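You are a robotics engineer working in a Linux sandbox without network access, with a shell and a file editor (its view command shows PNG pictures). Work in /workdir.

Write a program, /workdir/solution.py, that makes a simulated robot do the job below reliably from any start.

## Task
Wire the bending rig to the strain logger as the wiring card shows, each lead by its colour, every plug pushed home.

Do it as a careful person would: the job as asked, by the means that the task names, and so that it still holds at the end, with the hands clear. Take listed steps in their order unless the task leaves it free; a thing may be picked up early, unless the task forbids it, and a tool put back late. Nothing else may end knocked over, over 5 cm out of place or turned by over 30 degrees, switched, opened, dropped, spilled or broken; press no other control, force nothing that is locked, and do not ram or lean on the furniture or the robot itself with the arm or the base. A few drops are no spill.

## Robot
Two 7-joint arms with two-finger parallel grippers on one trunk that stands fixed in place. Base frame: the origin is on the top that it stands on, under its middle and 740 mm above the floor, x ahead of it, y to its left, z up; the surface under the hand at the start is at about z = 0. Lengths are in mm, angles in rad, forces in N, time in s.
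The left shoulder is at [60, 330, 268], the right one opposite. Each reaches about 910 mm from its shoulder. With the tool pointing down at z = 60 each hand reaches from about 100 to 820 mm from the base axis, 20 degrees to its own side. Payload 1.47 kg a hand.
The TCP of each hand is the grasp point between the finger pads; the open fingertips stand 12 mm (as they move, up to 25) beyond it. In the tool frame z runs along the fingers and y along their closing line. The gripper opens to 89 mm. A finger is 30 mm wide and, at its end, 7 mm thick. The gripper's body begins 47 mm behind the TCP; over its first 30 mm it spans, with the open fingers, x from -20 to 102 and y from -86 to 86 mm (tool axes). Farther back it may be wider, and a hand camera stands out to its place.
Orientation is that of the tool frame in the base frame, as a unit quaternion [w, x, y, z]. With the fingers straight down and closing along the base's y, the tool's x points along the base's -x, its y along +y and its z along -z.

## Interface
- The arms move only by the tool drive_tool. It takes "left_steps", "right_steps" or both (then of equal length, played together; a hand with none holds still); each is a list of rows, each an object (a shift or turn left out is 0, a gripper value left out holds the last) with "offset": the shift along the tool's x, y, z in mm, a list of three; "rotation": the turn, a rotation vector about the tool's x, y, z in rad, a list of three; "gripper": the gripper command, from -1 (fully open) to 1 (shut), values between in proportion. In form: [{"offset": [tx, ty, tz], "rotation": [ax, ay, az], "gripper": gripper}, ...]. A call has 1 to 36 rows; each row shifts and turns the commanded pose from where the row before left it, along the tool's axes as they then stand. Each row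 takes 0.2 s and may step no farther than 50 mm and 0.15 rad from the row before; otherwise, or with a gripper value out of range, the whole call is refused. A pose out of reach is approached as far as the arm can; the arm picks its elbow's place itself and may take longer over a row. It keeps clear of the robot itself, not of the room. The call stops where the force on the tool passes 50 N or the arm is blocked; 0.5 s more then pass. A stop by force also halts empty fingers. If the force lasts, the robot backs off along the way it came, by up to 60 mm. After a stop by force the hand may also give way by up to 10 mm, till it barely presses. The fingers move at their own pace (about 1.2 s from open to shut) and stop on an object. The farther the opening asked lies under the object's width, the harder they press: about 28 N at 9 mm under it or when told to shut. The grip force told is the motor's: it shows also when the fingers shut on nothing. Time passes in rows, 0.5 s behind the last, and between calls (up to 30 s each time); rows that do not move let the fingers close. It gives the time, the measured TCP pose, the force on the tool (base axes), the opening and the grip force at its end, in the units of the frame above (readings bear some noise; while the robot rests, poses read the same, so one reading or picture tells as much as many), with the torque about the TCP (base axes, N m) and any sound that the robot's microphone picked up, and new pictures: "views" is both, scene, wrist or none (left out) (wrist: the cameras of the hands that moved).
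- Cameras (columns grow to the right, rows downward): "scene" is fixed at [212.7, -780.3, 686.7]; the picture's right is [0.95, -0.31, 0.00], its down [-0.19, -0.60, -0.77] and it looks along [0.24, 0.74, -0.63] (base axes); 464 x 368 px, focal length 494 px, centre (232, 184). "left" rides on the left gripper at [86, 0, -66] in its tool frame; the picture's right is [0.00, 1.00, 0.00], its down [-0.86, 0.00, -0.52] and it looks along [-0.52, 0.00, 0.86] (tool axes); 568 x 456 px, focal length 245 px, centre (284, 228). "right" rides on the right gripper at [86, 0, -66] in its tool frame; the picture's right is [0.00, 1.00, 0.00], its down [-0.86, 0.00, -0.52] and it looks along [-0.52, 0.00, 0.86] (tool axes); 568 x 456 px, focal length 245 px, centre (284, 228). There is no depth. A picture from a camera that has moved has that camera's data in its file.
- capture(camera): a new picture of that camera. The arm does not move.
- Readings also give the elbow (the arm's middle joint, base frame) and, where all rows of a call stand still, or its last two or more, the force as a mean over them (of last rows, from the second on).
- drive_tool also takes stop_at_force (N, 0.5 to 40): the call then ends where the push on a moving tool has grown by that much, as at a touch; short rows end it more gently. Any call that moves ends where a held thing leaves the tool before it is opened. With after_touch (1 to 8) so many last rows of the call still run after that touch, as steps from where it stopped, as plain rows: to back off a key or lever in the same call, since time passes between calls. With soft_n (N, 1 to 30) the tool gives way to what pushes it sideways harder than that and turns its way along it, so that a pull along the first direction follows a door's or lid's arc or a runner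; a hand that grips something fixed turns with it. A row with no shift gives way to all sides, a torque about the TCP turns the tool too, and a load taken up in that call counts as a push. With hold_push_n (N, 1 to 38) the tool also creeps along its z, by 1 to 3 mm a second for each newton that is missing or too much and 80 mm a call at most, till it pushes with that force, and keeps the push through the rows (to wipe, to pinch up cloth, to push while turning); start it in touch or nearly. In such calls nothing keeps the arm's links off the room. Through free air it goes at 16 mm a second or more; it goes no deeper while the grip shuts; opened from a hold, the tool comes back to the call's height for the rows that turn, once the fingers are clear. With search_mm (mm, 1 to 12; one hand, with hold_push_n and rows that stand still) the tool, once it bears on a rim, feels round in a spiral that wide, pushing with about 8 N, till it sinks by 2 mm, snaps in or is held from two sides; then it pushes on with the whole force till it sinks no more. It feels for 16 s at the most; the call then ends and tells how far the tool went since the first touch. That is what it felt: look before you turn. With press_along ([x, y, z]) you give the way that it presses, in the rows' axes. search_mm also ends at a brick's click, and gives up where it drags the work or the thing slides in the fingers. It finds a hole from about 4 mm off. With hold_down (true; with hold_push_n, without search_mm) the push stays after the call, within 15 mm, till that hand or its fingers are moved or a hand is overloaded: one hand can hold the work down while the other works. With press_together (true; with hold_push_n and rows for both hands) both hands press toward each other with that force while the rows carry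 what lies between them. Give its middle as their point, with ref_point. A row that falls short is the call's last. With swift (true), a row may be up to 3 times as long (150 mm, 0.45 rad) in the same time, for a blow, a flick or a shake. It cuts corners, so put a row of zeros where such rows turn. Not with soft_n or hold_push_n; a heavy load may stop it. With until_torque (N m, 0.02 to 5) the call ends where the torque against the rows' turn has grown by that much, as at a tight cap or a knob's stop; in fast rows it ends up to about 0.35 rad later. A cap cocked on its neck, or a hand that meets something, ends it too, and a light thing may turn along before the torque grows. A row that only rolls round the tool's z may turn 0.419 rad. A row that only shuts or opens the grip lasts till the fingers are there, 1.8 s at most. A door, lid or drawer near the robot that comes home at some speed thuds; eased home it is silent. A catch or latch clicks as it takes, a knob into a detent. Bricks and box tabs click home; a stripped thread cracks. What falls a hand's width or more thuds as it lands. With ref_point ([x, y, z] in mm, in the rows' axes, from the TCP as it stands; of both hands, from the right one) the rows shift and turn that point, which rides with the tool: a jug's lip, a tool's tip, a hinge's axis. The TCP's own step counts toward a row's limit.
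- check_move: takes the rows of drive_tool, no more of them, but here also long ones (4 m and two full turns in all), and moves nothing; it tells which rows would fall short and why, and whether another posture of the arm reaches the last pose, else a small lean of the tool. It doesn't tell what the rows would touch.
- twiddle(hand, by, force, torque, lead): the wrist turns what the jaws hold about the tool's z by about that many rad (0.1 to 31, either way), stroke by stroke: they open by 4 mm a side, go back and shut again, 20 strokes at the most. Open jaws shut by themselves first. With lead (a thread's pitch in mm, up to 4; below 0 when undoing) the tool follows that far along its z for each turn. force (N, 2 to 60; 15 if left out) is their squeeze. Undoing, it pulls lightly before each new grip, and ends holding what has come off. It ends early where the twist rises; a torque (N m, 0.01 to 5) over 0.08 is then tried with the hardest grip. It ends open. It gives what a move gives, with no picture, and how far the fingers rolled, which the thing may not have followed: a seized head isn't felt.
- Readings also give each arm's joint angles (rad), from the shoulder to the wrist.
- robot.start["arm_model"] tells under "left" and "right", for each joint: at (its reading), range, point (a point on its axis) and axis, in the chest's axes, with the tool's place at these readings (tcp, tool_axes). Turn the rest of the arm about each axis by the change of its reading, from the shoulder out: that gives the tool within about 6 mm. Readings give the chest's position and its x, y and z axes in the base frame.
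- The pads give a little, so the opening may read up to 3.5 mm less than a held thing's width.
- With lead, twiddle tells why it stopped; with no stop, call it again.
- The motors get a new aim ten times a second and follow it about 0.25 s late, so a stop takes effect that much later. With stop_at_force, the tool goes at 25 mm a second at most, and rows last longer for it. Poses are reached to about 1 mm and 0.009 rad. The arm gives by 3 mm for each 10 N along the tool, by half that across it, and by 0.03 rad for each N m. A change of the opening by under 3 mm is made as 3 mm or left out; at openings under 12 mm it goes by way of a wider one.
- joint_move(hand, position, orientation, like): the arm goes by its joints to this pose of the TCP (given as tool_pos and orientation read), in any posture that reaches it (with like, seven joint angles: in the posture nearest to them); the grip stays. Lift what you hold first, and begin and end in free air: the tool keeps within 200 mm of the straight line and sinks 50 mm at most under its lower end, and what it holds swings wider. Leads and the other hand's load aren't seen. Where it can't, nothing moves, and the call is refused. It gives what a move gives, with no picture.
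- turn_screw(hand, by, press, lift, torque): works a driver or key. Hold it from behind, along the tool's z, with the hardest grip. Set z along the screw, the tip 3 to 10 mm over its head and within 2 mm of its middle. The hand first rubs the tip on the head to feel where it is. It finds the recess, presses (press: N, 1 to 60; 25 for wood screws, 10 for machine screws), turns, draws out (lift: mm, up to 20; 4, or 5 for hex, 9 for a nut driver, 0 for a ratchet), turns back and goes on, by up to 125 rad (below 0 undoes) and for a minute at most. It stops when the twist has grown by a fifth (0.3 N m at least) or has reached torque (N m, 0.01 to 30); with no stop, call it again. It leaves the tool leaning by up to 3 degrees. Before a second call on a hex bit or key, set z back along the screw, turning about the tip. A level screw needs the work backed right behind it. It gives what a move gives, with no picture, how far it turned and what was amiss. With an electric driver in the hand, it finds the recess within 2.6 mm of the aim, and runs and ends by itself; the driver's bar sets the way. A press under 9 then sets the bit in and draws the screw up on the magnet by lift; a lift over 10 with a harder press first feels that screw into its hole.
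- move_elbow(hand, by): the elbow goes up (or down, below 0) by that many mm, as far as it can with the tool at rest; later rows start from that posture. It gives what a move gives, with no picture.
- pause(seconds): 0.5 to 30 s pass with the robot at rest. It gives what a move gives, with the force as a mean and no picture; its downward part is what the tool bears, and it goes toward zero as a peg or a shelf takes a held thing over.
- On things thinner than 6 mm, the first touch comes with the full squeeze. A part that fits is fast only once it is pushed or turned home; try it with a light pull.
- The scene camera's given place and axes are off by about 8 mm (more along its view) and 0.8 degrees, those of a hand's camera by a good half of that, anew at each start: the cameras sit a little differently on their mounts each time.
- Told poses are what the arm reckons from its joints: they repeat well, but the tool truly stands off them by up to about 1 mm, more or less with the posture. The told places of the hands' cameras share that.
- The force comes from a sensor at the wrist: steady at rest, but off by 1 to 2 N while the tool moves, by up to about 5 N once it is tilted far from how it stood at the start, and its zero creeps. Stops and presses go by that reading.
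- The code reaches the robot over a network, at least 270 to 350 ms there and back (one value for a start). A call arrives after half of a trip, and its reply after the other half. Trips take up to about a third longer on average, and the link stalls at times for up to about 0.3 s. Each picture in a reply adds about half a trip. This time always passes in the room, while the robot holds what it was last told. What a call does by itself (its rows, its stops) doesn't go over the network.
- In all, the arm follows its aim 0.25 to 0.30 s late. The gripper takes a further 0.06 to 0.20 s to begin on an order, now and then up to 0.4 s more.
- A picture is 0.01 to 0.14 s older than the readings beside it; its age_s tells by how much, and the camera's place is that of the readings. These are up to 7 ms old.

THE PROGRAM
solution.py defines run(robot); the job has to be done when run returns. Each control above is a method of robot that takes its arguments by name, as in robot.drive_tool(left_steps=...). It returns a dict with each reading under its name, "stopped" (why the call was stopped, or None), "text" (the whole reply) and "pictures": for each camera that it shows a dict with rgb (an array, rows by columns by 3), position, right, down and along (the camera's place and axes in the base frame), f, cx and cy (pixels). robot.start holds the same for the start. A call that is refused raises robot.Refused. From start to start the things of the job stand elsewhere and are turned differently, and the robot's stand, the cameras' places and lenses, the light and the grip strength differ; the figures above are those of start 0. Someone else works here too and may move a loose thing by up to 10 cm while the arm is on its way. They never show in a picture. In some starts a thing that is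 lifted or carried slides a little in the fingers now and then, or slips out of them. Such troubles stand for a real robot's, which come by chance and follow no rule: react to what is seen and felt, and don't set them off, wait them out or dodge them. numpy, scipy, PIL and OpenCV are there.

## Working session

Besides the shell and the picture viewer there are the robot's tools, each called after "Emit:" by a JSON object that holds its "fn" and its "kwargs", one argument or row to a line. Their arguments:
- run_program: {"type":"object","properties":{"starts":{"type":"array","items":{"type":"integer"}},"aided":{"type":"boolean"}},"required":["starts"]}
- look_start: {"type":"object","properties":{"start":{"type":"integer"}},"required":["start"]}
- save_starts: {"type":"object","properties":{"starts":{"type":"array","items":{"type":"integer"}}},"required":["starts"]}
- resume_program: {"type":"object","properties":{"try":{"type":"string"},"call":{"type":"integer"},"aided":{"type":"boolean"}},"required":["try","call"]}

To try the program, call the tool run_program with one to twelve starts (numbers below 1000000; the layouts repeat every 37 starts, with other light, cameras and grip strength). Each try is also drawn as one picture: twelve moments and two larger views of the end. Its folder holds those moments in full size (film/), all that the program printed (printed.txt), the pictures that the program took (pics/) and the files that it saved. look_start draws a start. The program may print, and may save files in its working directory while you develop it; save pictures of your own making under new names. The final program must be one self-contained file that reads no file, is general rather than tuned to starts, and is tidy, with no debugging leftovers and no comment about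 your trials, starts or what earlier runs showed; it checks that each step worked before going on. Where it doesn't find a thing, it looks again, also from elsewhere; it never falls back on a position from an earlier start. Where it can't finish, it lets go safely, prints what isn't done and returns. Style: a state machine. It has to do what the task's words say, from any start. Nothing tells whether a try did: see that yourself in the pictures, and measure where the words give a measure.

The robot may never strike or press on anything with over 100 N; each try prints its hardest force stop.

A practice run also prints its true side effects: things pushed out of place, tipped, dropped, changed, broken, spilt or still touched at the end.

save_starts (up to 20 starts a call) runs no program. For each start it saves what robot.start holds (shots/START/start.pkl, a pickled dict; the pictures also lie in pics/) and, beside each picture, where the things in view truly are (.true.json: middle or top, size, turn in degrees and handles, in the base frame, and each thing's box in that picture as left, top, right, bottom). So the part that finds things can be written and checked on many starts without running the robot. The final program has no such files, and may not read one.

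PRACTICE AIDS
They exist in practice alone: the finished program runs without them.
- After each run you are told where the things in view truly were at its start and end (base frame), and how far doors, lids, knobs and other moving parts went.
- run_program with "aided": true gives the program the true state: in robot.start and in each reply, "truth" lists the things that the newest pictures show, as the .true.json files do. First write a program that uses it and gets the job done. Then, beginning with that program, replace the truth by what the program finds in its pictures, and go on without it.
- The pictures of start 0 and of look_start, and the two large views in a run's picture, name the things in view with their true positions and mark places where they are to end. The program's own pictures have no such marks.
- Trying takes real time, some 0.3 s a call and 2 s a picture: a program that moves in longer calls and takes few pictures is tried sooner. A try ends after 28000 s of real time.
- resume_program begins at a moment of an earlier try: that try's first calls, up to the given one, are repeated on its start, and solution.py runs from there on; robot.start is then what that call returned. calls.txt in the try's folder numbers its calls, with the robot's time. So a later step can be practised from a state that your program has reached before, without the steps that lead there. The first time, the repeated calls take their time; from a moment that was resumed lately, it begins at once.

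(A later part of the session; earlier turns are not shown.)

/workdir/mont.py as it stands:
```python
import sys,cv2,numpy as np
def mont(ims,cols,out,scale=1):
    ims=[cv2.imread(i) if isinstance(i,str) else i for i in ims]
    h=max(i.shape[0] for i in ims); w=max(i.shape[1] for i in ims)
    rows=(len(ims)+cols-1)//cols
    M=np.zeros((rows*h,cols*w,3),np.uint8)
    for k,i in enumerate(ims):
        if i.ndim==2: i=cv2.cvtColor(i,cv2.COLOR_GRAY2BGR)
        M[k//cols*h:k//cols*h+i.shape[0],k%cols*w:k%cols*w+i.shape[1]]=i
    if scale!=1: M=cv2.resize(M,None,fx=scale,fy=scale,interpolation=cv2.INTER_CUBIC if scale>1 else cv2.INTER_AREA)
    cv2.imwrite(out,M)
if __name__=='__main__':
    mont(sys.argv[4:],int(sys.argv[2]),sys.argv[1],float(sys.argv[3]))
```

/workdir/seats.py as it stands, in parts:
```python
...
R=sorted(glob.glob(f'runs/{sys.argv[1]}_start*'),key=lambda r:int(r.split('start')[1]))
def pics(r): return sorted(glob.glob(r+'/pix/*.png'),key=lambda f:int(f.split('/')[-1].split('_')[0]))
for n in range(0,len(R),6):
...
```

View /workdir/tmp/st0.png

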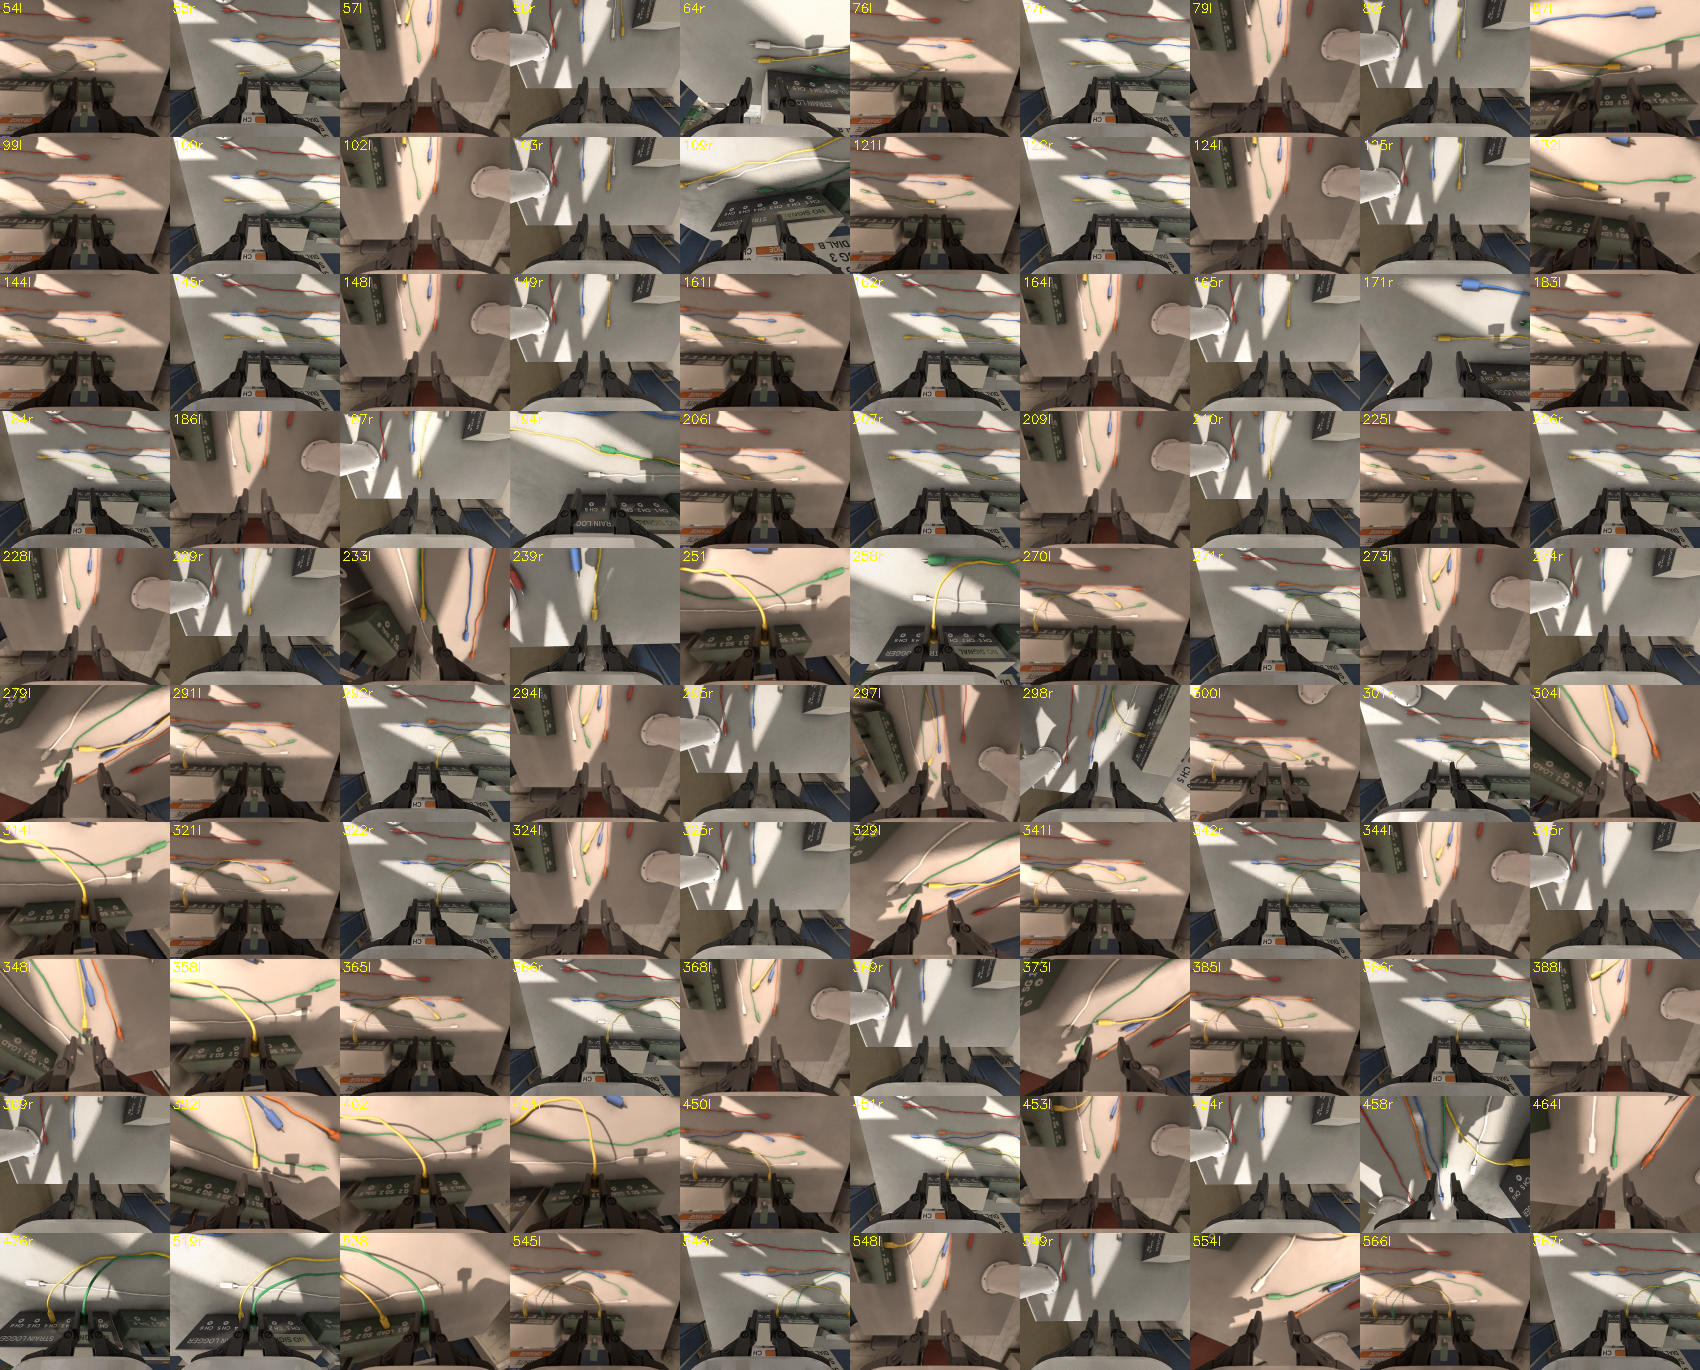

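View /workdir/tmp/st1.png

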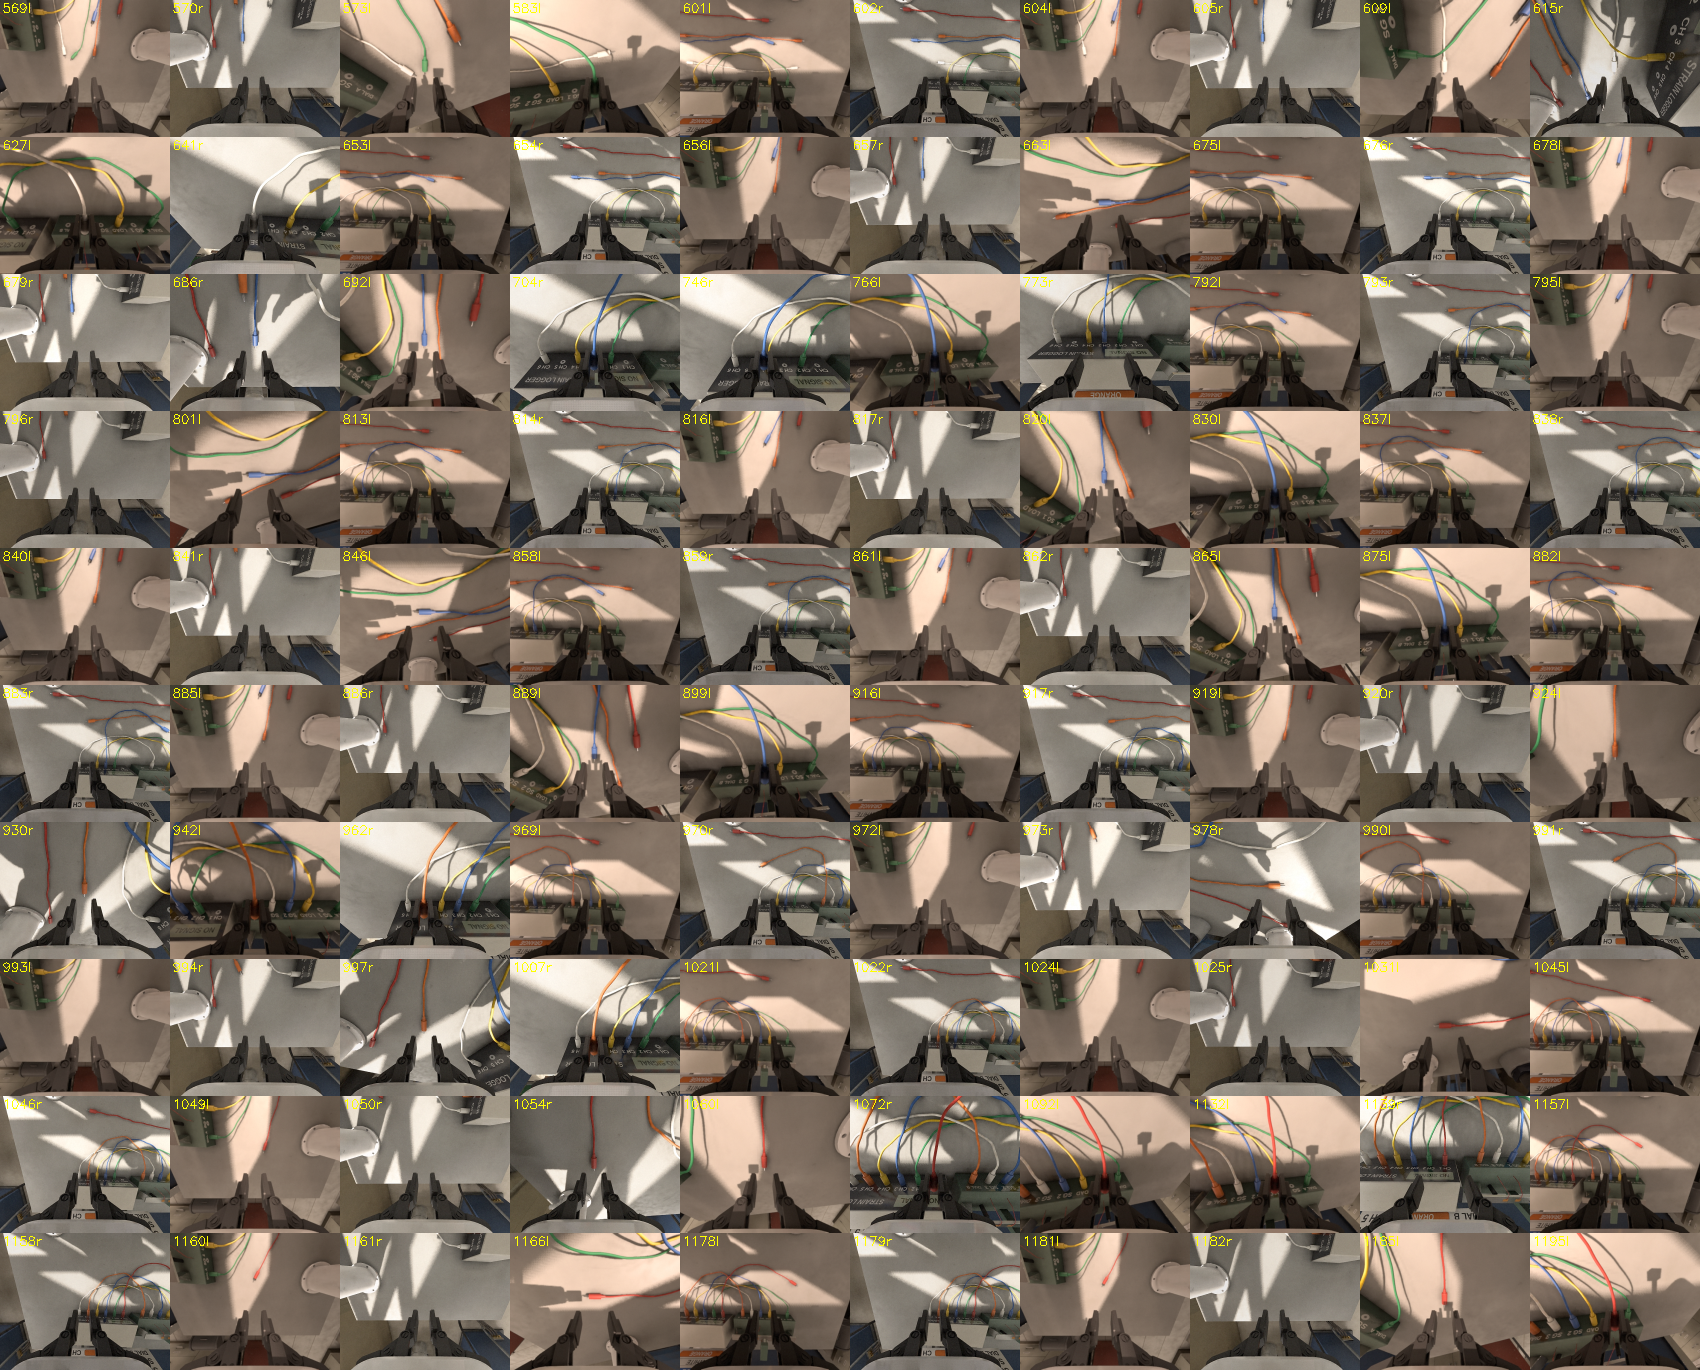

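```bash
cd /workdir && sed -n 1,135p parts/20_view.py; sed -n '/^def held_plug/,$p' parts/30_plugs.py
```

```text
# ---------------------------------------------------------------- pictures

class View:
    """A picture of a hand camera. mount is that camera's error: shift and turn in its own axes."""

    def __init__(self, picture, tool, opening, mount):
        self.rgb = np.asarray(picture["rgb"], np.float32)
        self.told_pos = np.asarray(picture["position"], float)
        self.told_axes = np.column_stack([picture[k] for k in ("right", "down", "along")])
        self.focal = picture["f"]
        self.centre = np.array([picture["cx"], picture["cy"]]) - 0.5
        self.tool, self.opening = tool, opening
        self.set_mount(mount)

    @cached_property
    def colours(self):
        return colour_maps(self.rgb)

    @cached_property
    def other_leads(self):
        """For each colour, 1 where the picture shows a lead of any other colour."""
        masks = {colour: self.colours[colour] > 0.17 for colour in HUES}
        masks["white"] = cv2.morphologyEx(self.colours["white"], cv2.MORPH_TOPHAT, disc(5)) > 0.11
        return {colour: np.any([masks[other] for other in COLOURS if other != colour], axis=0).astype(np.float32)
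                for colour in COLOURS}

    @cached_property
    def glare(self):
        """1 where the table is so bright that nothing white would show on it."""
        return cv2.morphologyEx((self.rgb.min(axis=2) > 240).astype(np.float32), cv2.MORPH_OPEN, disc(12))

    @cached_property
    def shade(self):
        return np.sqrt(self.rgb.mean(axis=2) + 4)

    @cached_property
    def logs(self):
        return blur(np.log(self.rgb + 15), 0.6)

    def set_mount(self, mount):
        self.pos = self.told_pos + self.told_axes @ mount[:3]
        self.axes = self.told_axes @ turn(mount[3:])

    def project(self, points):
        q = (points - self.pos) @ self.axes
        return q[..., :2] / np.maximum(q[..., 2:], 1.0) * self.focal + self.centre

    def grain(self, point):
        """The size of a pixel at that point."""
        return max((point - self.pos) @ self.axes[:, 2], 1.0) / self.focal

    def within(self, pixels):
        return ((pixels >= 0) & (pixels <= np.array(self.rgb.shape[1::-1]) - 1)).all(axis=-1)

    def ray(self, pixels):
        flat = (np.asarray(pixels, float) - self.centre) / self.focal
        return np.concatenate([flat, np.ones_like(flat[..., :1])], axis=-1) @ self.axes.T

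    def sample(self, image, points):
        return read_pixels(image, self.project(points))

    def cover(self, solids, margin):
        """Mask of the pixels that convex solids, given by their corners, take up."""
        mask = np.zeros(self.rgb.shape[:2], np.uint8)
        for corners in solids:
            depth = (corners - self.pos) @ self.axes[:, 2] - 8.0
            ahead, behind = np.flatnonzero(depth > 0), np.flatnonzero(depth <= 0)
            if len(ahead):
                cuts = [corners[i] + (corners[j] - corners[i]) * depth[i] / (depth[i] - depth[j])
                        for i in ahead for j in behind]
                outline = self.project(np.array([*corners[ahead], *cuts]))
                cv2.fillConvexPoly(mask, cv2.convexHull(np.round(outline).astype(np.int32)), 1)
        return cv2.dilate(mask, disc(margin)) > 0

    @cached_property
    def unhidden(self):
        """1 where the hand itself does not fill the picture."""
        solids = [self.tool.to_base(list(itertools.product(*zip(low, high))))
                  for low, high in gripper_blocks(self.opening)[:-2]]
        return (~self.cover(solids, 1)).astype(np.float32)


def disc(radius):
    return cv2.getStructuringElement(cv2.MORPH_ELLIPSE, (2 * radius + 1, 2 * radius + 1))


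def blur(image, sigma):
    return cv2.GaussianBlur(image, (0, 0), sigma)


def read_pixels(image, pixels):
    """Bilinear samples, 0 outside the picture."""
    shape = pixels.shape[:-1]
    grid = np.clip(pixels, -9, 9999).astype(np.float32).reshape(shape[0] if shape else 1, -1, 2)
    return cv2.remap(image, grid, None, cv2.INTER_LINEAR).reshape(shape + image.shape[2:])


def peaks(score, radius, floor, most):
    """Rows and columns of the highest local maxima, the best first."""
    rows, cols = np.nonzero((score >= cv2.dilate(score, disc(radius))) & (score > floor))
    order = np.argsort(-score[rows, cols])[:most]
    return rows[order], cols[order]


def summit(before, top, after):
    """Offset of a parabola's top from the middle one of three samples."""
    return 0.5 * (before - after) / min(before - 2 * top + after, -1e-9)


# ---------------------------------------------------------------- sockets

PATCH_GRAIN = 0.25


def ring_candidates(view):
    """Places at socket height that look like a bright ring on a dark upright front."""
    x, y = np.meshgrid(np.arange(280.0, 720.0), view.pos[1] + np.arange(-420.0, 420.0), indexing="ij")
    grid = np.dstack([x, y, np.full_like(x, SOCKET_HEIGHT)])

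    def circle(radius):
        return np.array([view.sample(view.shade, grid + radius * np.array([0, np.cos(a), np.sin(a)]))
                         for a in np.arange(10) * np.pi / 5])

    ring, around, hole = circle(4.6), circle(9.6), view.sample(view.shade, grid)
    rise = ring.mean(axis=0) - around.mean(axis=0)
    score = rise / (np.abs(rise) + ring.std(axis=0) + around.std(axis=0) + 0.6)
    score *= np.clip(0.75 + (ring.mean(axis=0) - hole) / (np.abs(rise) + 0.3), 0.3, 1)
    score *= (view.sample(view.unhidden, grid) > 0.99) & (around.min(axis=0) > 1.9)
    rows, cols = peaks(score.astype(np.float32), 5, 0.25, 70)
    return grid[rows, cols, :2], score[rows, cols]


def socket_rows(view):
def held_plug(view, expected):
    """The plug between the fingers, in the tool frame; it may have slid or tipped since it was taken."""
    def placed(trials):
        pitch = trials[..., 3]
        return trials[..., :3], np.stack([-np.cos(pitch), 0 * pitch, np.sin(pitch)], axis=-1)

    def merit(trials, step=0.8):
        centres, axes = placed(trials)
        strain = np.log1p(((trials - start) / [1.5, 1, 1.5, deg(4)]) ** 2).sum(axis=1)
        return rim_merit(view, view.tool.to_base(centres), axes @ view.tool.axes.T, step) - 0.012 * strain

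    start = np.r_[expected.centre, np.arcsin(expected.axis[2])]
    trials = start + list(itertools.product(np.arange(-15, 16, 1.5), [0], range(-6, 6), deg(range(-15, 25, 3))))
    rough = trials[np.argsort(-merit(trials, 1.2))[:8]]
    best, score = max((climb(merit, trial, (0.7, 0.4, 0.5, deg(2)), 25) for trial in rough), key=lambda fit: fit[1])
    return Plug(*placed(best), score)
```

```bash
cd /workdir && sed -n '/^def colour_maps/,/^def held_plug/p' parts/30_plugs.py; cat dset.py; cat keep.sh; ls runs/045_start517779/pix | head -8; cat runs/045_start517779/pics/002_left.json; sed -n 1,100p parts/45_bench.py
```

```text
def colour_maps(rgb):
    """For each lead colour a picture in which that colour stands out bright."""
    rgb = blur(rgb, 0.5) + 3
    level = rgb.mean(axis=2)
    light = 0.45 * np.log(level + 10) - 0.2 * np.log(285 - level)
    tint = rgb / level[..., None]
    greyish = (np.ptp(tint, axis=2) < 0.3) & (level > 60) & (level < 235)
    red, green, blue = np.moveaxis(rgb, 2, 0)
    if greyish.any():
        rgb = rgb / np.median(tint[greyish], axis=0)
    sunlit = red > 250
    rgb[sunlit, 0] = rgb[sunlit, :2].max(axis=1)        # red is the first to burn out
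    hue = (cv2.cvtColor(rgb / 255, cv2.COLOR_RGB2HSV)[..., 0] + 60) % 360 - 60
    strength = np.ptp(rgb, axis=2) / (rgb.max(axis=2) + 40)
    maps = {colour: strength * ((hue > low) & (hue <= high)) for colour, (low, high) in HUES.items()}
    # In the sun orange pales till it looks like yellow, and both burn out to white; their flanks tell them apart.
    pale = sunlit & (blue > 0.63 * green) | (red > 240) & (green > 235) & (blue > 180)
    warm = maps["orange"] + maps["yellow"]
    yellowish = blur((maps["yellow"] * (blue < 0.68 * green) * (hue > 39)) ** 2 - maps["orange"] ** 2, 5) > 0
    for colour, share in (("yellow", yellowish), ("orange", ~yellowish)):
        image = np.where(pale, warm * share, maps[colour])
        maps[colour] = np.where(pale & share, cv2.morphologyEx(image, cv2.MORPH_CLOSE, disc(7)), image)
    plain = cv2.erode(((strength < 0.13) & (level > 50)).astype(np.float32), disc(1))
    filling = (blur(light * plain, 4) + 1e-3 * light) / (blur(plain, 4) + 1e-3)
    return {**maps, "white": np.where(plain > 0, light, np.minimum(filling, light + 0.25) - 0.02)}


@dataclass
class Plug:
    """The middle of a plug's barrel and the way that its pin points."""
    centre: np.ndarray
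    axis: np.ndarray
    score: float = 0.0

    @property
    def yaw(self):
        return np.arctan2(self.axis[1], self.axis[0])

    def along(self, distance):
        return self.centre + np.multiply.outer(distance, self.axis)

    def distance(self, points):
        along = (points - self.centre) @ self.axis
        radial = np.linalg.norm(points - self.along(along), axis=-1)
        q = np.stack([along, radial], axis=-1)
        return np.minimum(block_distance(q, (-BARREL_END, -99), (BARREL_END, PLUG_RADIUS)),
                          block_distance(q, (-BOOT_END, -99), (PIN_TIP, 3)))

    def corners(self):
        across = leftward(self.yaw)
        return np.array([self.along(a) + b * across + c * np.cross(self.axis, across)
                         for a, b, c in itertools.product((-BOOT_END, BARREL_END), (-8, 8), (-8, 8))])


def outline_probes(step):
    """Pairs of points just in and outside a plug's outline, four pairs for each of its parts.

    A point is (along the axis, sideways, bulge of a rim).
    """
    flank = np.array([2.0, 5.5, 9.0, 12.5])
    parts = [[((end * a, side * (PLUG_RADIUS - step), 0), (end * a, side * (PLUG_RADIUS + step), 0)) for a in flank]
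             for end in (1, -1) for side in (1, -1)]
    for end, sideways in ((1, (-4.6, -3.2, 3.2, 4.6)), (-1, (-5.9, -5.2, 5.2, 5.9))):
        parts.append([tuple((end * (BARREL_END + out * 1.3 * step), s, end * np.sqrt(PLUG_RADIUS ** 2 - s * s))
                            for out in (-1, 1)) for s in sideways])
    parts.append([((a, side * 2, 0), (a, side * 14, 0)) for a in (-8, 8) for side in (1, -1)])
    parts.append([((a, 0, -2), (a - 3, side * 8, -2)) for a in (-20, -23) for side in (1, -1)])
    parts.append([((a, 0, 0), (a, side * 5.5, 0)) for a in (-31, -37) for side in (1, -1)])
    return np.array(parts)


def plug_evidence(view, colour, centres, axes, step):
    """How clearly each part of the outline shows (-1 to 1), for many supposed plugs at once."""
    sight = unit(centres - view.pos)
    sideways = unit(np.cross(axes, sight))
    bulge = np.cross(axes, sideways) * np.sign(np.sum(axes * sight, axis=1, keepdims=True))
    probes = outline_probes(step)
    points = centres[:, None] + probes.reshape(-1, 3) @ np.stack([axes, sideways, bulge], axis=1)
    pixels = view.project(points).reshape(len(centres), *probes.shape[:3], 2)
    values = read_pixels(view.colours[colour], pixels)
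    rise = (values[..., 0] - values[..., 1]) * view.within(pixels).all(axis=-1)
    return (rise / (np.abs(rise) + 0.08)).mean(axis=2)


def outline_merit(view, colour, centres, axes, step=None):
    """The mean evidence, in which the weakest parts count double."""
    parts = plug_evidence(view, colour, centres, axes, step or 1.2 * max(view.grain(centres[0]), 1))
    return np.sort(parts, axis=1) @ np.array([2, 2, 2, 1, 1, 1, 1, 1, 1]) / 12


def climb(merit, start, steps, rounds):
    """Pattern search for the highest merit, which is asked of many trial vectors at once."""
    best, steps = np.asarray(start, float), np.asarray(steps, float)
    moves = np.array(list(itertools.product((0, -1, 1), repeat=len(best))))
    for _ in range(rounds):
        merits = merit(best + moves * steps)
        if merits.argmax() == 0:
            steps = steps / 2
        else:
            best = best + moves[merits.argmax()] * steps
    return best, merits.max()


def follow_cord(view, colour, plug, length):
    """Points along the cord that leaves a lying plug, and how clearly it shows at each."""
    bends = deg([0, -7, 7, -15, 15])
    ways = plug.along(np.array([[-BOOT_END]]))
    shown, yaws, totals = np.zeros((1, 0)), np.array([plug.yaw + np.pi]), np.zeros(1)
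    for count in range(int(length / CORD_STRIDE)):
        parent = np.repeat(np.arange(len(ways)), len(bends))
        bend = np.tile(bends, len(ways))
        yaws = yaws[parent] + bend
        points = ways[parent, -1] + CORD_STRIDE * heading(yaws)
        points[:, 2] = max(PLUG_RADIUS - 0.5 * count, CORD_RADIUS + 1)
        sideways = unit(np.cross(heading(yaws), points - view.pos)) * (CORD_RADIUS + 1.5 * view.grain(points[0]))
        pixels = view.project(points[:, None] + sideways[:, None] * np.array([[0], [1], [-1]]))
        values = read_pixels(view.colours[colour], pixels)
        ridge = np.maximum(values[:, 0] - values[:, 1:].max(axis=1), 0)
        ridge = np.where(view.within(pixels).all(axis=1), ridge / (ridge + 0.05), 0.3)
        totals = totals[parent] + ridge - 1.5 * bend ** 2
        keep = np.argsort(-totals)[:40]
        ways = np.concatenate([ways[parent], points[:, None]], axis=1)[keep]
        shown = np.column_stack([shown[parent], ridge])[keep]
        yaws, totals = yaws[keep], totals[keep]
    return ways[0, 1:], shown[0]


def pin_evidence(view, plug):
    """How clearly a thin line, bright or dark, continues the barrel (0 to 1)."""
    sideways = unit(np.cross(plug.axis, plug.centre - view.pos))
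    step = 1.2 + view.grain(plug.centre)
    across = np.add.outer([-0.8, 0, 0.8], [0, step, -step])
    points = plug.along(np.arange(20.0, 28.0))[:, None, None] + across[..., None] * sideways
    values = np.log(view.sample(view.rgb, points).mean(axis=-1) + 20)
    rises = values[..., :1] - values[..., 1:]
    line = np.maximum(np.maximum(rises.min(axis=2), -rises.max(axis=2)).max(axis=1), 0)
    return (line / (line + 0.08)).mean()


def coloured_share(view, plug):
    points = plug.along(np.arange(-12, 13, 3))[:, None] + np.outer([-3, 0, 3], leftward(plug.yaw))
    return np.mean(np.max([view.sample(view.colours[hue], points) for hue in HUES], axis=0) > 0.17)


def lying_plugs(view, colour, solids, middle, reach):
    """Plugs of one colour that lie within reach of middle, the clearest first."""
    x, y = np.meshgrid(np.arange(max(middle[0] - reach, 40), min(middle[0] + reach, 640), 2.0),
                       np.arange(middle[1] - reach, middle[1] + reach, 2.0))
    grid = np.dstack([x, y, np.full_like(x, PLUG_RADIUS)])
    free = view.sample(view.unhidden * ~view.cover(solids, 1), grid) > 0.99
    free &= np.hypot(x - SHOULDER[0], np.abs(y) - SHOULDER[1]) > FOOT_RADIUS
    flat = view.sample(view.colours[colour], grid)
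    if colour == "white":
        slopes = np.array(np.gradient(blur(flat, 0.6))) * cv2.erode(free.astype(np.uint8), disc(2))
        slopes /= np.hypot(*slopes) + 0.03
        blobs = -blur(np.gradient(slopes[0], axis=0) + np.gradient(slopes[1], axis=1), 2.0)
        rows, cols = peaks(blobs * free, 3, 0.02, 50)
    else:
        rows, cols = peaks(blur(cv2.morphologyEx(flat, cv2.MORPH_OPEN, disc(2)) * free, 2.0) * free, 5, 0.06, 8)

    def merit(trials, step=None):
        centres = np.column_stack([trials[:, :2], np.full(len(trials), PLUG_RADIUS)])
        return outline_merit(view, colour, centres, heading(trials[:, 2]), step)

    offsets = np.array([[*(along * heading(yaw) + side * leftward(yaw))[:2], yaw]
                        for yaw in np.arange(30) * deg(12) for along in (-10, -5, 0, 5, 10) for side in (-1.5, 1.5)])
    rough = []
    for spot in grid[rows, cols]:
        trials = offsets + [*spot[:2], 0]
        merits = merit(trials, 2.5)
        rough.append((merits.max(), trials[merits.argmax()]))
    found = []
    for _, start in sorted(rough, key=lambda entry: -entry[0])[:7]:
        for flip in (0, np.pi):
            best, outline = climb(merit, start + [0, 0, flip], (1.5, 1.5, deg(5)), 12)
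            if outline > 0.15:
                plug = Plug(np.r_[best[:2], PLUG_RADIUS], heading(best[2]))
                cord, beyond = (follow_cord(view, colour, each, 60)[1].mean()
                                for each in (plug, Plug(plug.along(4), -plug.axis)))
                plug.score = (min(0.55 * outline + 0.3 * cord + 0.15 * pin_evidence(view, plug), outline + 0.1 * cord)
                              - 0.5 * max(beyond - 0.33, 0) - 0.3 * (colour == "white") * coloured_share(view, plug))
                found.append(plug)
    return distinct(sorted(found, key=lambda plug: -plug.score))


def distinct(plugs):
    kept = []
    for plug in plugs:
        if all(np.linalg.norm(plug.centre - other.centre) > 25 for other in kept):
            kept.append(plug)
    return kept


def rim_merit(view, centres, axes, step=0.8):
    """How well edges in the picture match the rims of barrel and boot, for supposed plugs seen from behind."""
    top, flanks = np.linspace(-75, 75, 16), np.r_[np.linspace(95, 135, 8), np.linspace(-135, -95, 8)]
    angles = deg([top, top, flanks, top, top])[..., None]
    stations = np.array([BARREL_END, -BARREL_END, -BARREL_END, -BARREL_END, -BOOT_END])[:, None, None]
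    radii = np.array([7, 6.9, 6.35, 4.6, 3])[:, None, None]
    centres, axes = centres[:, None, None], axes[..., None, None, :]
    sideways = unit(np.cross(axes, centres - view.pos))
    facing = np.cross(axes, sideways)
    rim, onward = (view.project(centres + stations * axes + radii * (np.sin(a) * sideways + np.cos(a) * facing))
                   for a in (angles, angles + 0.01))
    normal = unit(onward - rim)[..., ::-1] * [step, -step]
    edge = np.linalg.norm(read_pixels(view.logs, rim + normal) - read_pixels(view.logs, rim - normal), axis=-1)
    return (edge / (edge + 0.3)).mean(axis=2) @ [0.3, 0.2, 0.25, 0.12, 0.13]


def plug_colour(view, plug):
    """The colour of a plug, from the well-lit ends of its barrel and boot."""
    points = plug.along(np.array([-25.0, -23.0, 11.0, 13.0])) + np.outer([2, 2, 6, 6], UP)
    shares = {colour: view.sample(view.colours[colour], points).mean() for colour in HUES}
    return max(shares, key=shares.get) if max(shares.values()) > 0.13 else "white"


def fouled(view, colour, plug):
    """Whether the cord of another lead lies on a held plug's barrel or hangs on its pin."""
    _, sideways, down = view.tool.axes.T
    across = np.linspace(-5, 5, 9)[:, None]
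    barrel, pin = (plug.along(np.arange(*stretch))[:, None] + across * sideways for stretch in ((-14, 14), (16, 29)))
    barrel, pin = barrel - np.sqrt(PLUG_RADIUS ** 2 - across ** 2) * down, pin - 3 * down
    rgb = view.sample(view.rgb, barrel)
    level = rgb.mean(axis=-1)
    whitish = (np.ptp(rgb, axis=-1) < 0.22 * rgb.max(axis=-1)) & (level > 1.3 * np.median(level))
    return (colour != "white" and whitish.mean() > 0.15
            or any((view.sample(view.colours[hue], part) > 0.22).mean() > share
                   for hue in HUES if hue != colour for part, share in ((barrel, 0.15), (pin, 0.07))))


def socketed_plug(view, colour, seat):
    """The plug in a socket, which stands out from its seat if it is not home; None if there is none."""
    gaps, aside = (grid.ravel() for grid in np.meshgrid(np.arange(-3, 12, 0.25), np.arange(-1.5, 2, 0.5)))
    centres = seat.along(-gaps) + np.outer(aside, leftward(seat.yaw))
    rims = rim_merit(view, centres, seat.axis)
    centre = centres[rims.argmax()]
    parts = plug_evidence(view, colour, centre[None], seat.axis[None], 1.2)[0, :8]
    outlined = rims.max() + np.abs(parts).mean() > 0.78     # a white plug in the shade is darker than the table
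    return Plug(centre, seat.axis, parts.mean()) if parts.mean() > 0.3 or outlined else None


def held_plug(view, expected):
import pickle,glob,re,sys,cv2,numpy as np,json
import glob as _g
def load_parts(names=None):
    G={'__name__':'sol'}
    import types
    m=types.ModuleType('sol'); sys.modules['sol']=m
    src=''.join(open(f).read() for f in sorted(_g.glob('/workdir/parts/[0-9]*.py')))
    m.__dict__['trace']=lambda *a:None
    open('/workdir/tmp/_all.py','w').write(src)
    exec(compile(src,'/workdir/tmp/_all.py','exec'),m.__dict__); return m
S=load_parts()
from scipy.spatial.transform import Rotation
def log(run):
    L=[];f=open(run+'/log.pkl','rb')
    while True:
        try: L.append(pickle.load(f))
        except EOFError: break
    return L
def pose(r,h):
    w,x,y,z=r[h+'_orientation']; return S.Pose(np.array(r[h+'_tool_pos'],float),Rotation.from_quat([x,y,z,w]).as_matrix())
def views(run,mounts=None,ks=None):
    "list of dict(k,hand,view,truth,tag)"
    L=log(run); tags={}
    for l in open(run+'/out.txt'):
        m=re.match(r'\[(\d+) \d+\] PIC (.*?)( left| right|$)',l)
        if m: tags[int(m[1])]=m[2]
    if mounts is None:
        try: mounts=pickle.load(open(run+'/cal.pkl','rb'))[0]
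        except Exception: mounts={h:np.zeros(6) for h in S.HANDS}
    out=[];rd={}
    for k,(n,kw,r) in enumerate(L):
        rd.update(r)
        for c,p in (r.get('pictures') or {}).items():
            if c=='scene' or ks is not None and k not in ks: continue
            f=sorted(glob.glob(run+'/pix/*_%s.png'%c),key=lambda s:int(s.split('/')[-1].split('_')[0]))[p['idx']]
            p=dict(p,rgb=cv2.imread(f)[...,::-1])
            out.append(dict(k=k,hand=c,view=S.View(p,pose(rd,c),rd[c+'_finger_gap'],mounts[c]),truth=r.get('truth'),tag=tags.get(k,''),file=f))
    return out
def insts(run):
    pl=pickle.load(open(run+'/cal.pkl','rb'))[1]
    return [S.Instrument('rig',pl['left']),S.Instrument('logger',pl['right'])]
RUNS=['/workdir/runs/010_start%d'%i for i in (1,2,3,5,6,7,12,13,16,19,24,26)]
np.set_printoptions(precision=1,suppress=True,linewidth=200)
#!/bin/sh
# keeps a run's pictures under another folder name
for r in runs/$1_start*; do [ -d $r/pics -a ! -L $r/pics ] && mkdir -p $r/pix && cp $r/pics/*.png $r/pix/; done
000_left.png
000_right.png
000_scene.png
002_left.png
005_right.png
008_left.png
012_left.png
016_left.png
{"position": [193.6, 178.7, 243.1], "right": [-0.0039, 1.0, 0.0007], "down": [0.558, 0.0016, 0.8298], "along": [0.8299, 0.0036, -0.558], "f": 244.7, "cx": 284.0, "cy": 228.0, "age_s": 0.074}

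# ---------------------------------------------------------------- planning

GRIP_LEAN = deg(4)                              # keeps the hand's body off the logger
GRIP_POINT = np.array([-7.0, 0.0, 20.0])        # where the barrel's middle sits in the fingers
BOOT_GRIP_POINT = np.array([-32.5, 0.0, 18.0])  # the same, when they hold the boot behind it
GRIP_WIDTH = {"barrel": 2 * PLUG_RADIUS, "ends": 2 * BARREL_END, "cord": 2 * CORD_RADIUS}


@dataclass(eq=False)
class End:
    """One end of a lead and the socket that it belongs in."""
    colour: str
    instrument: Instrument
    socket: int
    hand: str               # the one on the instrument's side
    socketed: bool = False  # its pin is in the socket
    home: bool = False      # and it is pushed all the way
    plug: Plug = None       # where it was last seen lying
    presses: int = 0        # on its boot, since it was put in
    fouls: int = 0          # how often another cord seemed to be caught with it
    bad_places: list = field(default_factory=list)  # where it could not be taken

    def seat(self):
        inward = self.instrument.inward
        return Plug(self.instrument.socket(self.socket) - BARREL_END * inward, inward)

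    def gap(self, centre):
        """How far a plug with its middle there is from being home."""
        return (self.seat().centre - centre) @ self.instrument.inward


@dataclass(eq=False)
class Grasp:
    """A hold on a plug's barrel, on the barrel's two ends or on the cord behind it."""
    end: End
    kind: str
    hand: str
    pose: Pose
    opening: float
    cost: float
    behind: float = 0.0     # how far along the lead from the plug's middle
    taken: Plug = None      # the plug in the tool frame, as it was when the fingers shut
    plug: Plug = None       # and as it is now believed to be
    tilt: float = None      # of the hand about the plug, at the socket
    tries: int = 0          # to find the hole

    @property
    def spot(self):
        return self.pose.to_base(FINGERTIP * UP) * FLAT

    def pose_for(self, centre, yaw, tilt=0.0):
        """The pose that puts the held plug there, level."""
        lean = np.arctan2(self.plug.axis[2], -self.plug.axis[0])
        return Pose.placing(self.plug.centre, centre, tool_axes(yaw, lean, tilt))


def wrist_turn(hand, yaw):
    """The tool's yaw, counted from the middle of what that wrist can turn."""
    return wrap(yaw - SIDE[hand] * np.pi / 2)


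def shoulder_distance(hand, points):
    return np.hypot(points[..., 0] - SHOULDER[0], points[..., 1] - SIDE[hand] * SHOULDER[1])


def comfortable(hand, pose):
    """Whether the pose is well clear of the arm's joint limits, of the trunk and of both columns."""
    points = pose.to_base([(0, 0, -150), (100, 0, -80), (0, 0, FINGERTIP)])
    wrist, camera, tips = shoulder_distance(hand, points)
    return (180 < wrist < 720 and camera > 115 and tips > 95 and points[0, 0] > 95
            and shoulder_distance(OTHER[hand], points[0]) > 200 and abs(wrist_turn(hand, pose.yaw)) < deg(112))


def detours(grasp, moves):
    """The stages of each move of a grasp: along a straight line, but bent round that arm's column."""
    stages = np.multiply.outer(np.linspace(0, 1, 9), moves)
    outward = grasp.spot + stages - [SHOULDER[0], SIDE[grasp.hand] * SHOULDER[1], 0]
    distances = np.linalg.norm(outward, axis=-1, keepdims=True)
    least = np.minimum(np.linspace(distances[0], distances[-1], 9), 195)
    return (stages + np.maximum(least - distances, 0) * unit(outward))[1:]


def wrist_room(hand, seat, tilt):
    """About how far the last joint is from its stop, which it meets when the hand points away from the shoulder."""
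    bearing = np.arctan2(seat.centre[1] - SIDE[hand] * SHOULDER[1], seat.centre[0] - SHOULDER[0])
    return SIDE[hand] * (seat.yaw - bearing - 2 * tilt)


def level_distance(points, line):
    """From each point to the nearest point of a line, as seen from above."""
    return np.linalg.norm(points[..., None, :2] - line[:, :2], axis=-1).min(axis=-1, initial=999)


def enclosed(points, line):
    """Whether each point lies within the line, closed end to end, as seen from above."""
    outline = line[:, :2].astype(np.float32)
    return np.array([cv2.pointPolygonTest(outline, point[:2].tolist(), False) > 0 for point in points])
```

```bash
cd /workdir && mkdir -p tmp/js && for r in runs/045_*; do cp $r/pics/*.json $r/pix/; done; cat > t_h45.py <<'E'
from dset import *
from mont import mont
def load(r):
    P=sorted(glob.glob(r+'/pix/*.png'),key=lambda f:int(f.split('/')[-1].split('_')[0]))
    caps=[int(l.split()[0]) for l in open(r+'/calls.txt') if 'capture' in l]
    return dict(zip(caps,P[-len(caps):]))
if __name__=='__main__':
    F=load('runs/045_start517779'); ims=[]
    for k in (251,258,314,358,402,434,476,519,538,583,627,641,704,746,766,830,875,899,942,962,1007,1072,1092,1132,1195):
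        if k not in F: print('no',k); continue
        im=(255*(cv2.imread(F[k])/255)**.65).astype(np.uint8)[230:370,234:334]; im=cv2.resize(im,None,fx=2.4,fy=2.4,interpolation=cv2.INTER_CUBIC); cv2.putText(im,str(k),(2,16),0,.6,(0,255,255),2); ims.append(im)
    mont(ims,7,'tmp/h45.png',1)
    print([k for k in F if k>1190])
E
python3 t_h45.py
```

```text
[1195, 1202, 1203, 1205, 1206, 1211, 1223, 1224, 1226, 1227, 1230, 1240, 1247, 1248, 1250, 1251, 1256, 1268, 1269, 1271, 1272, 1277, 1289, 1290, 1292, 1293, 1296, 1306, 1322, 1324, 1327, 1329]
```

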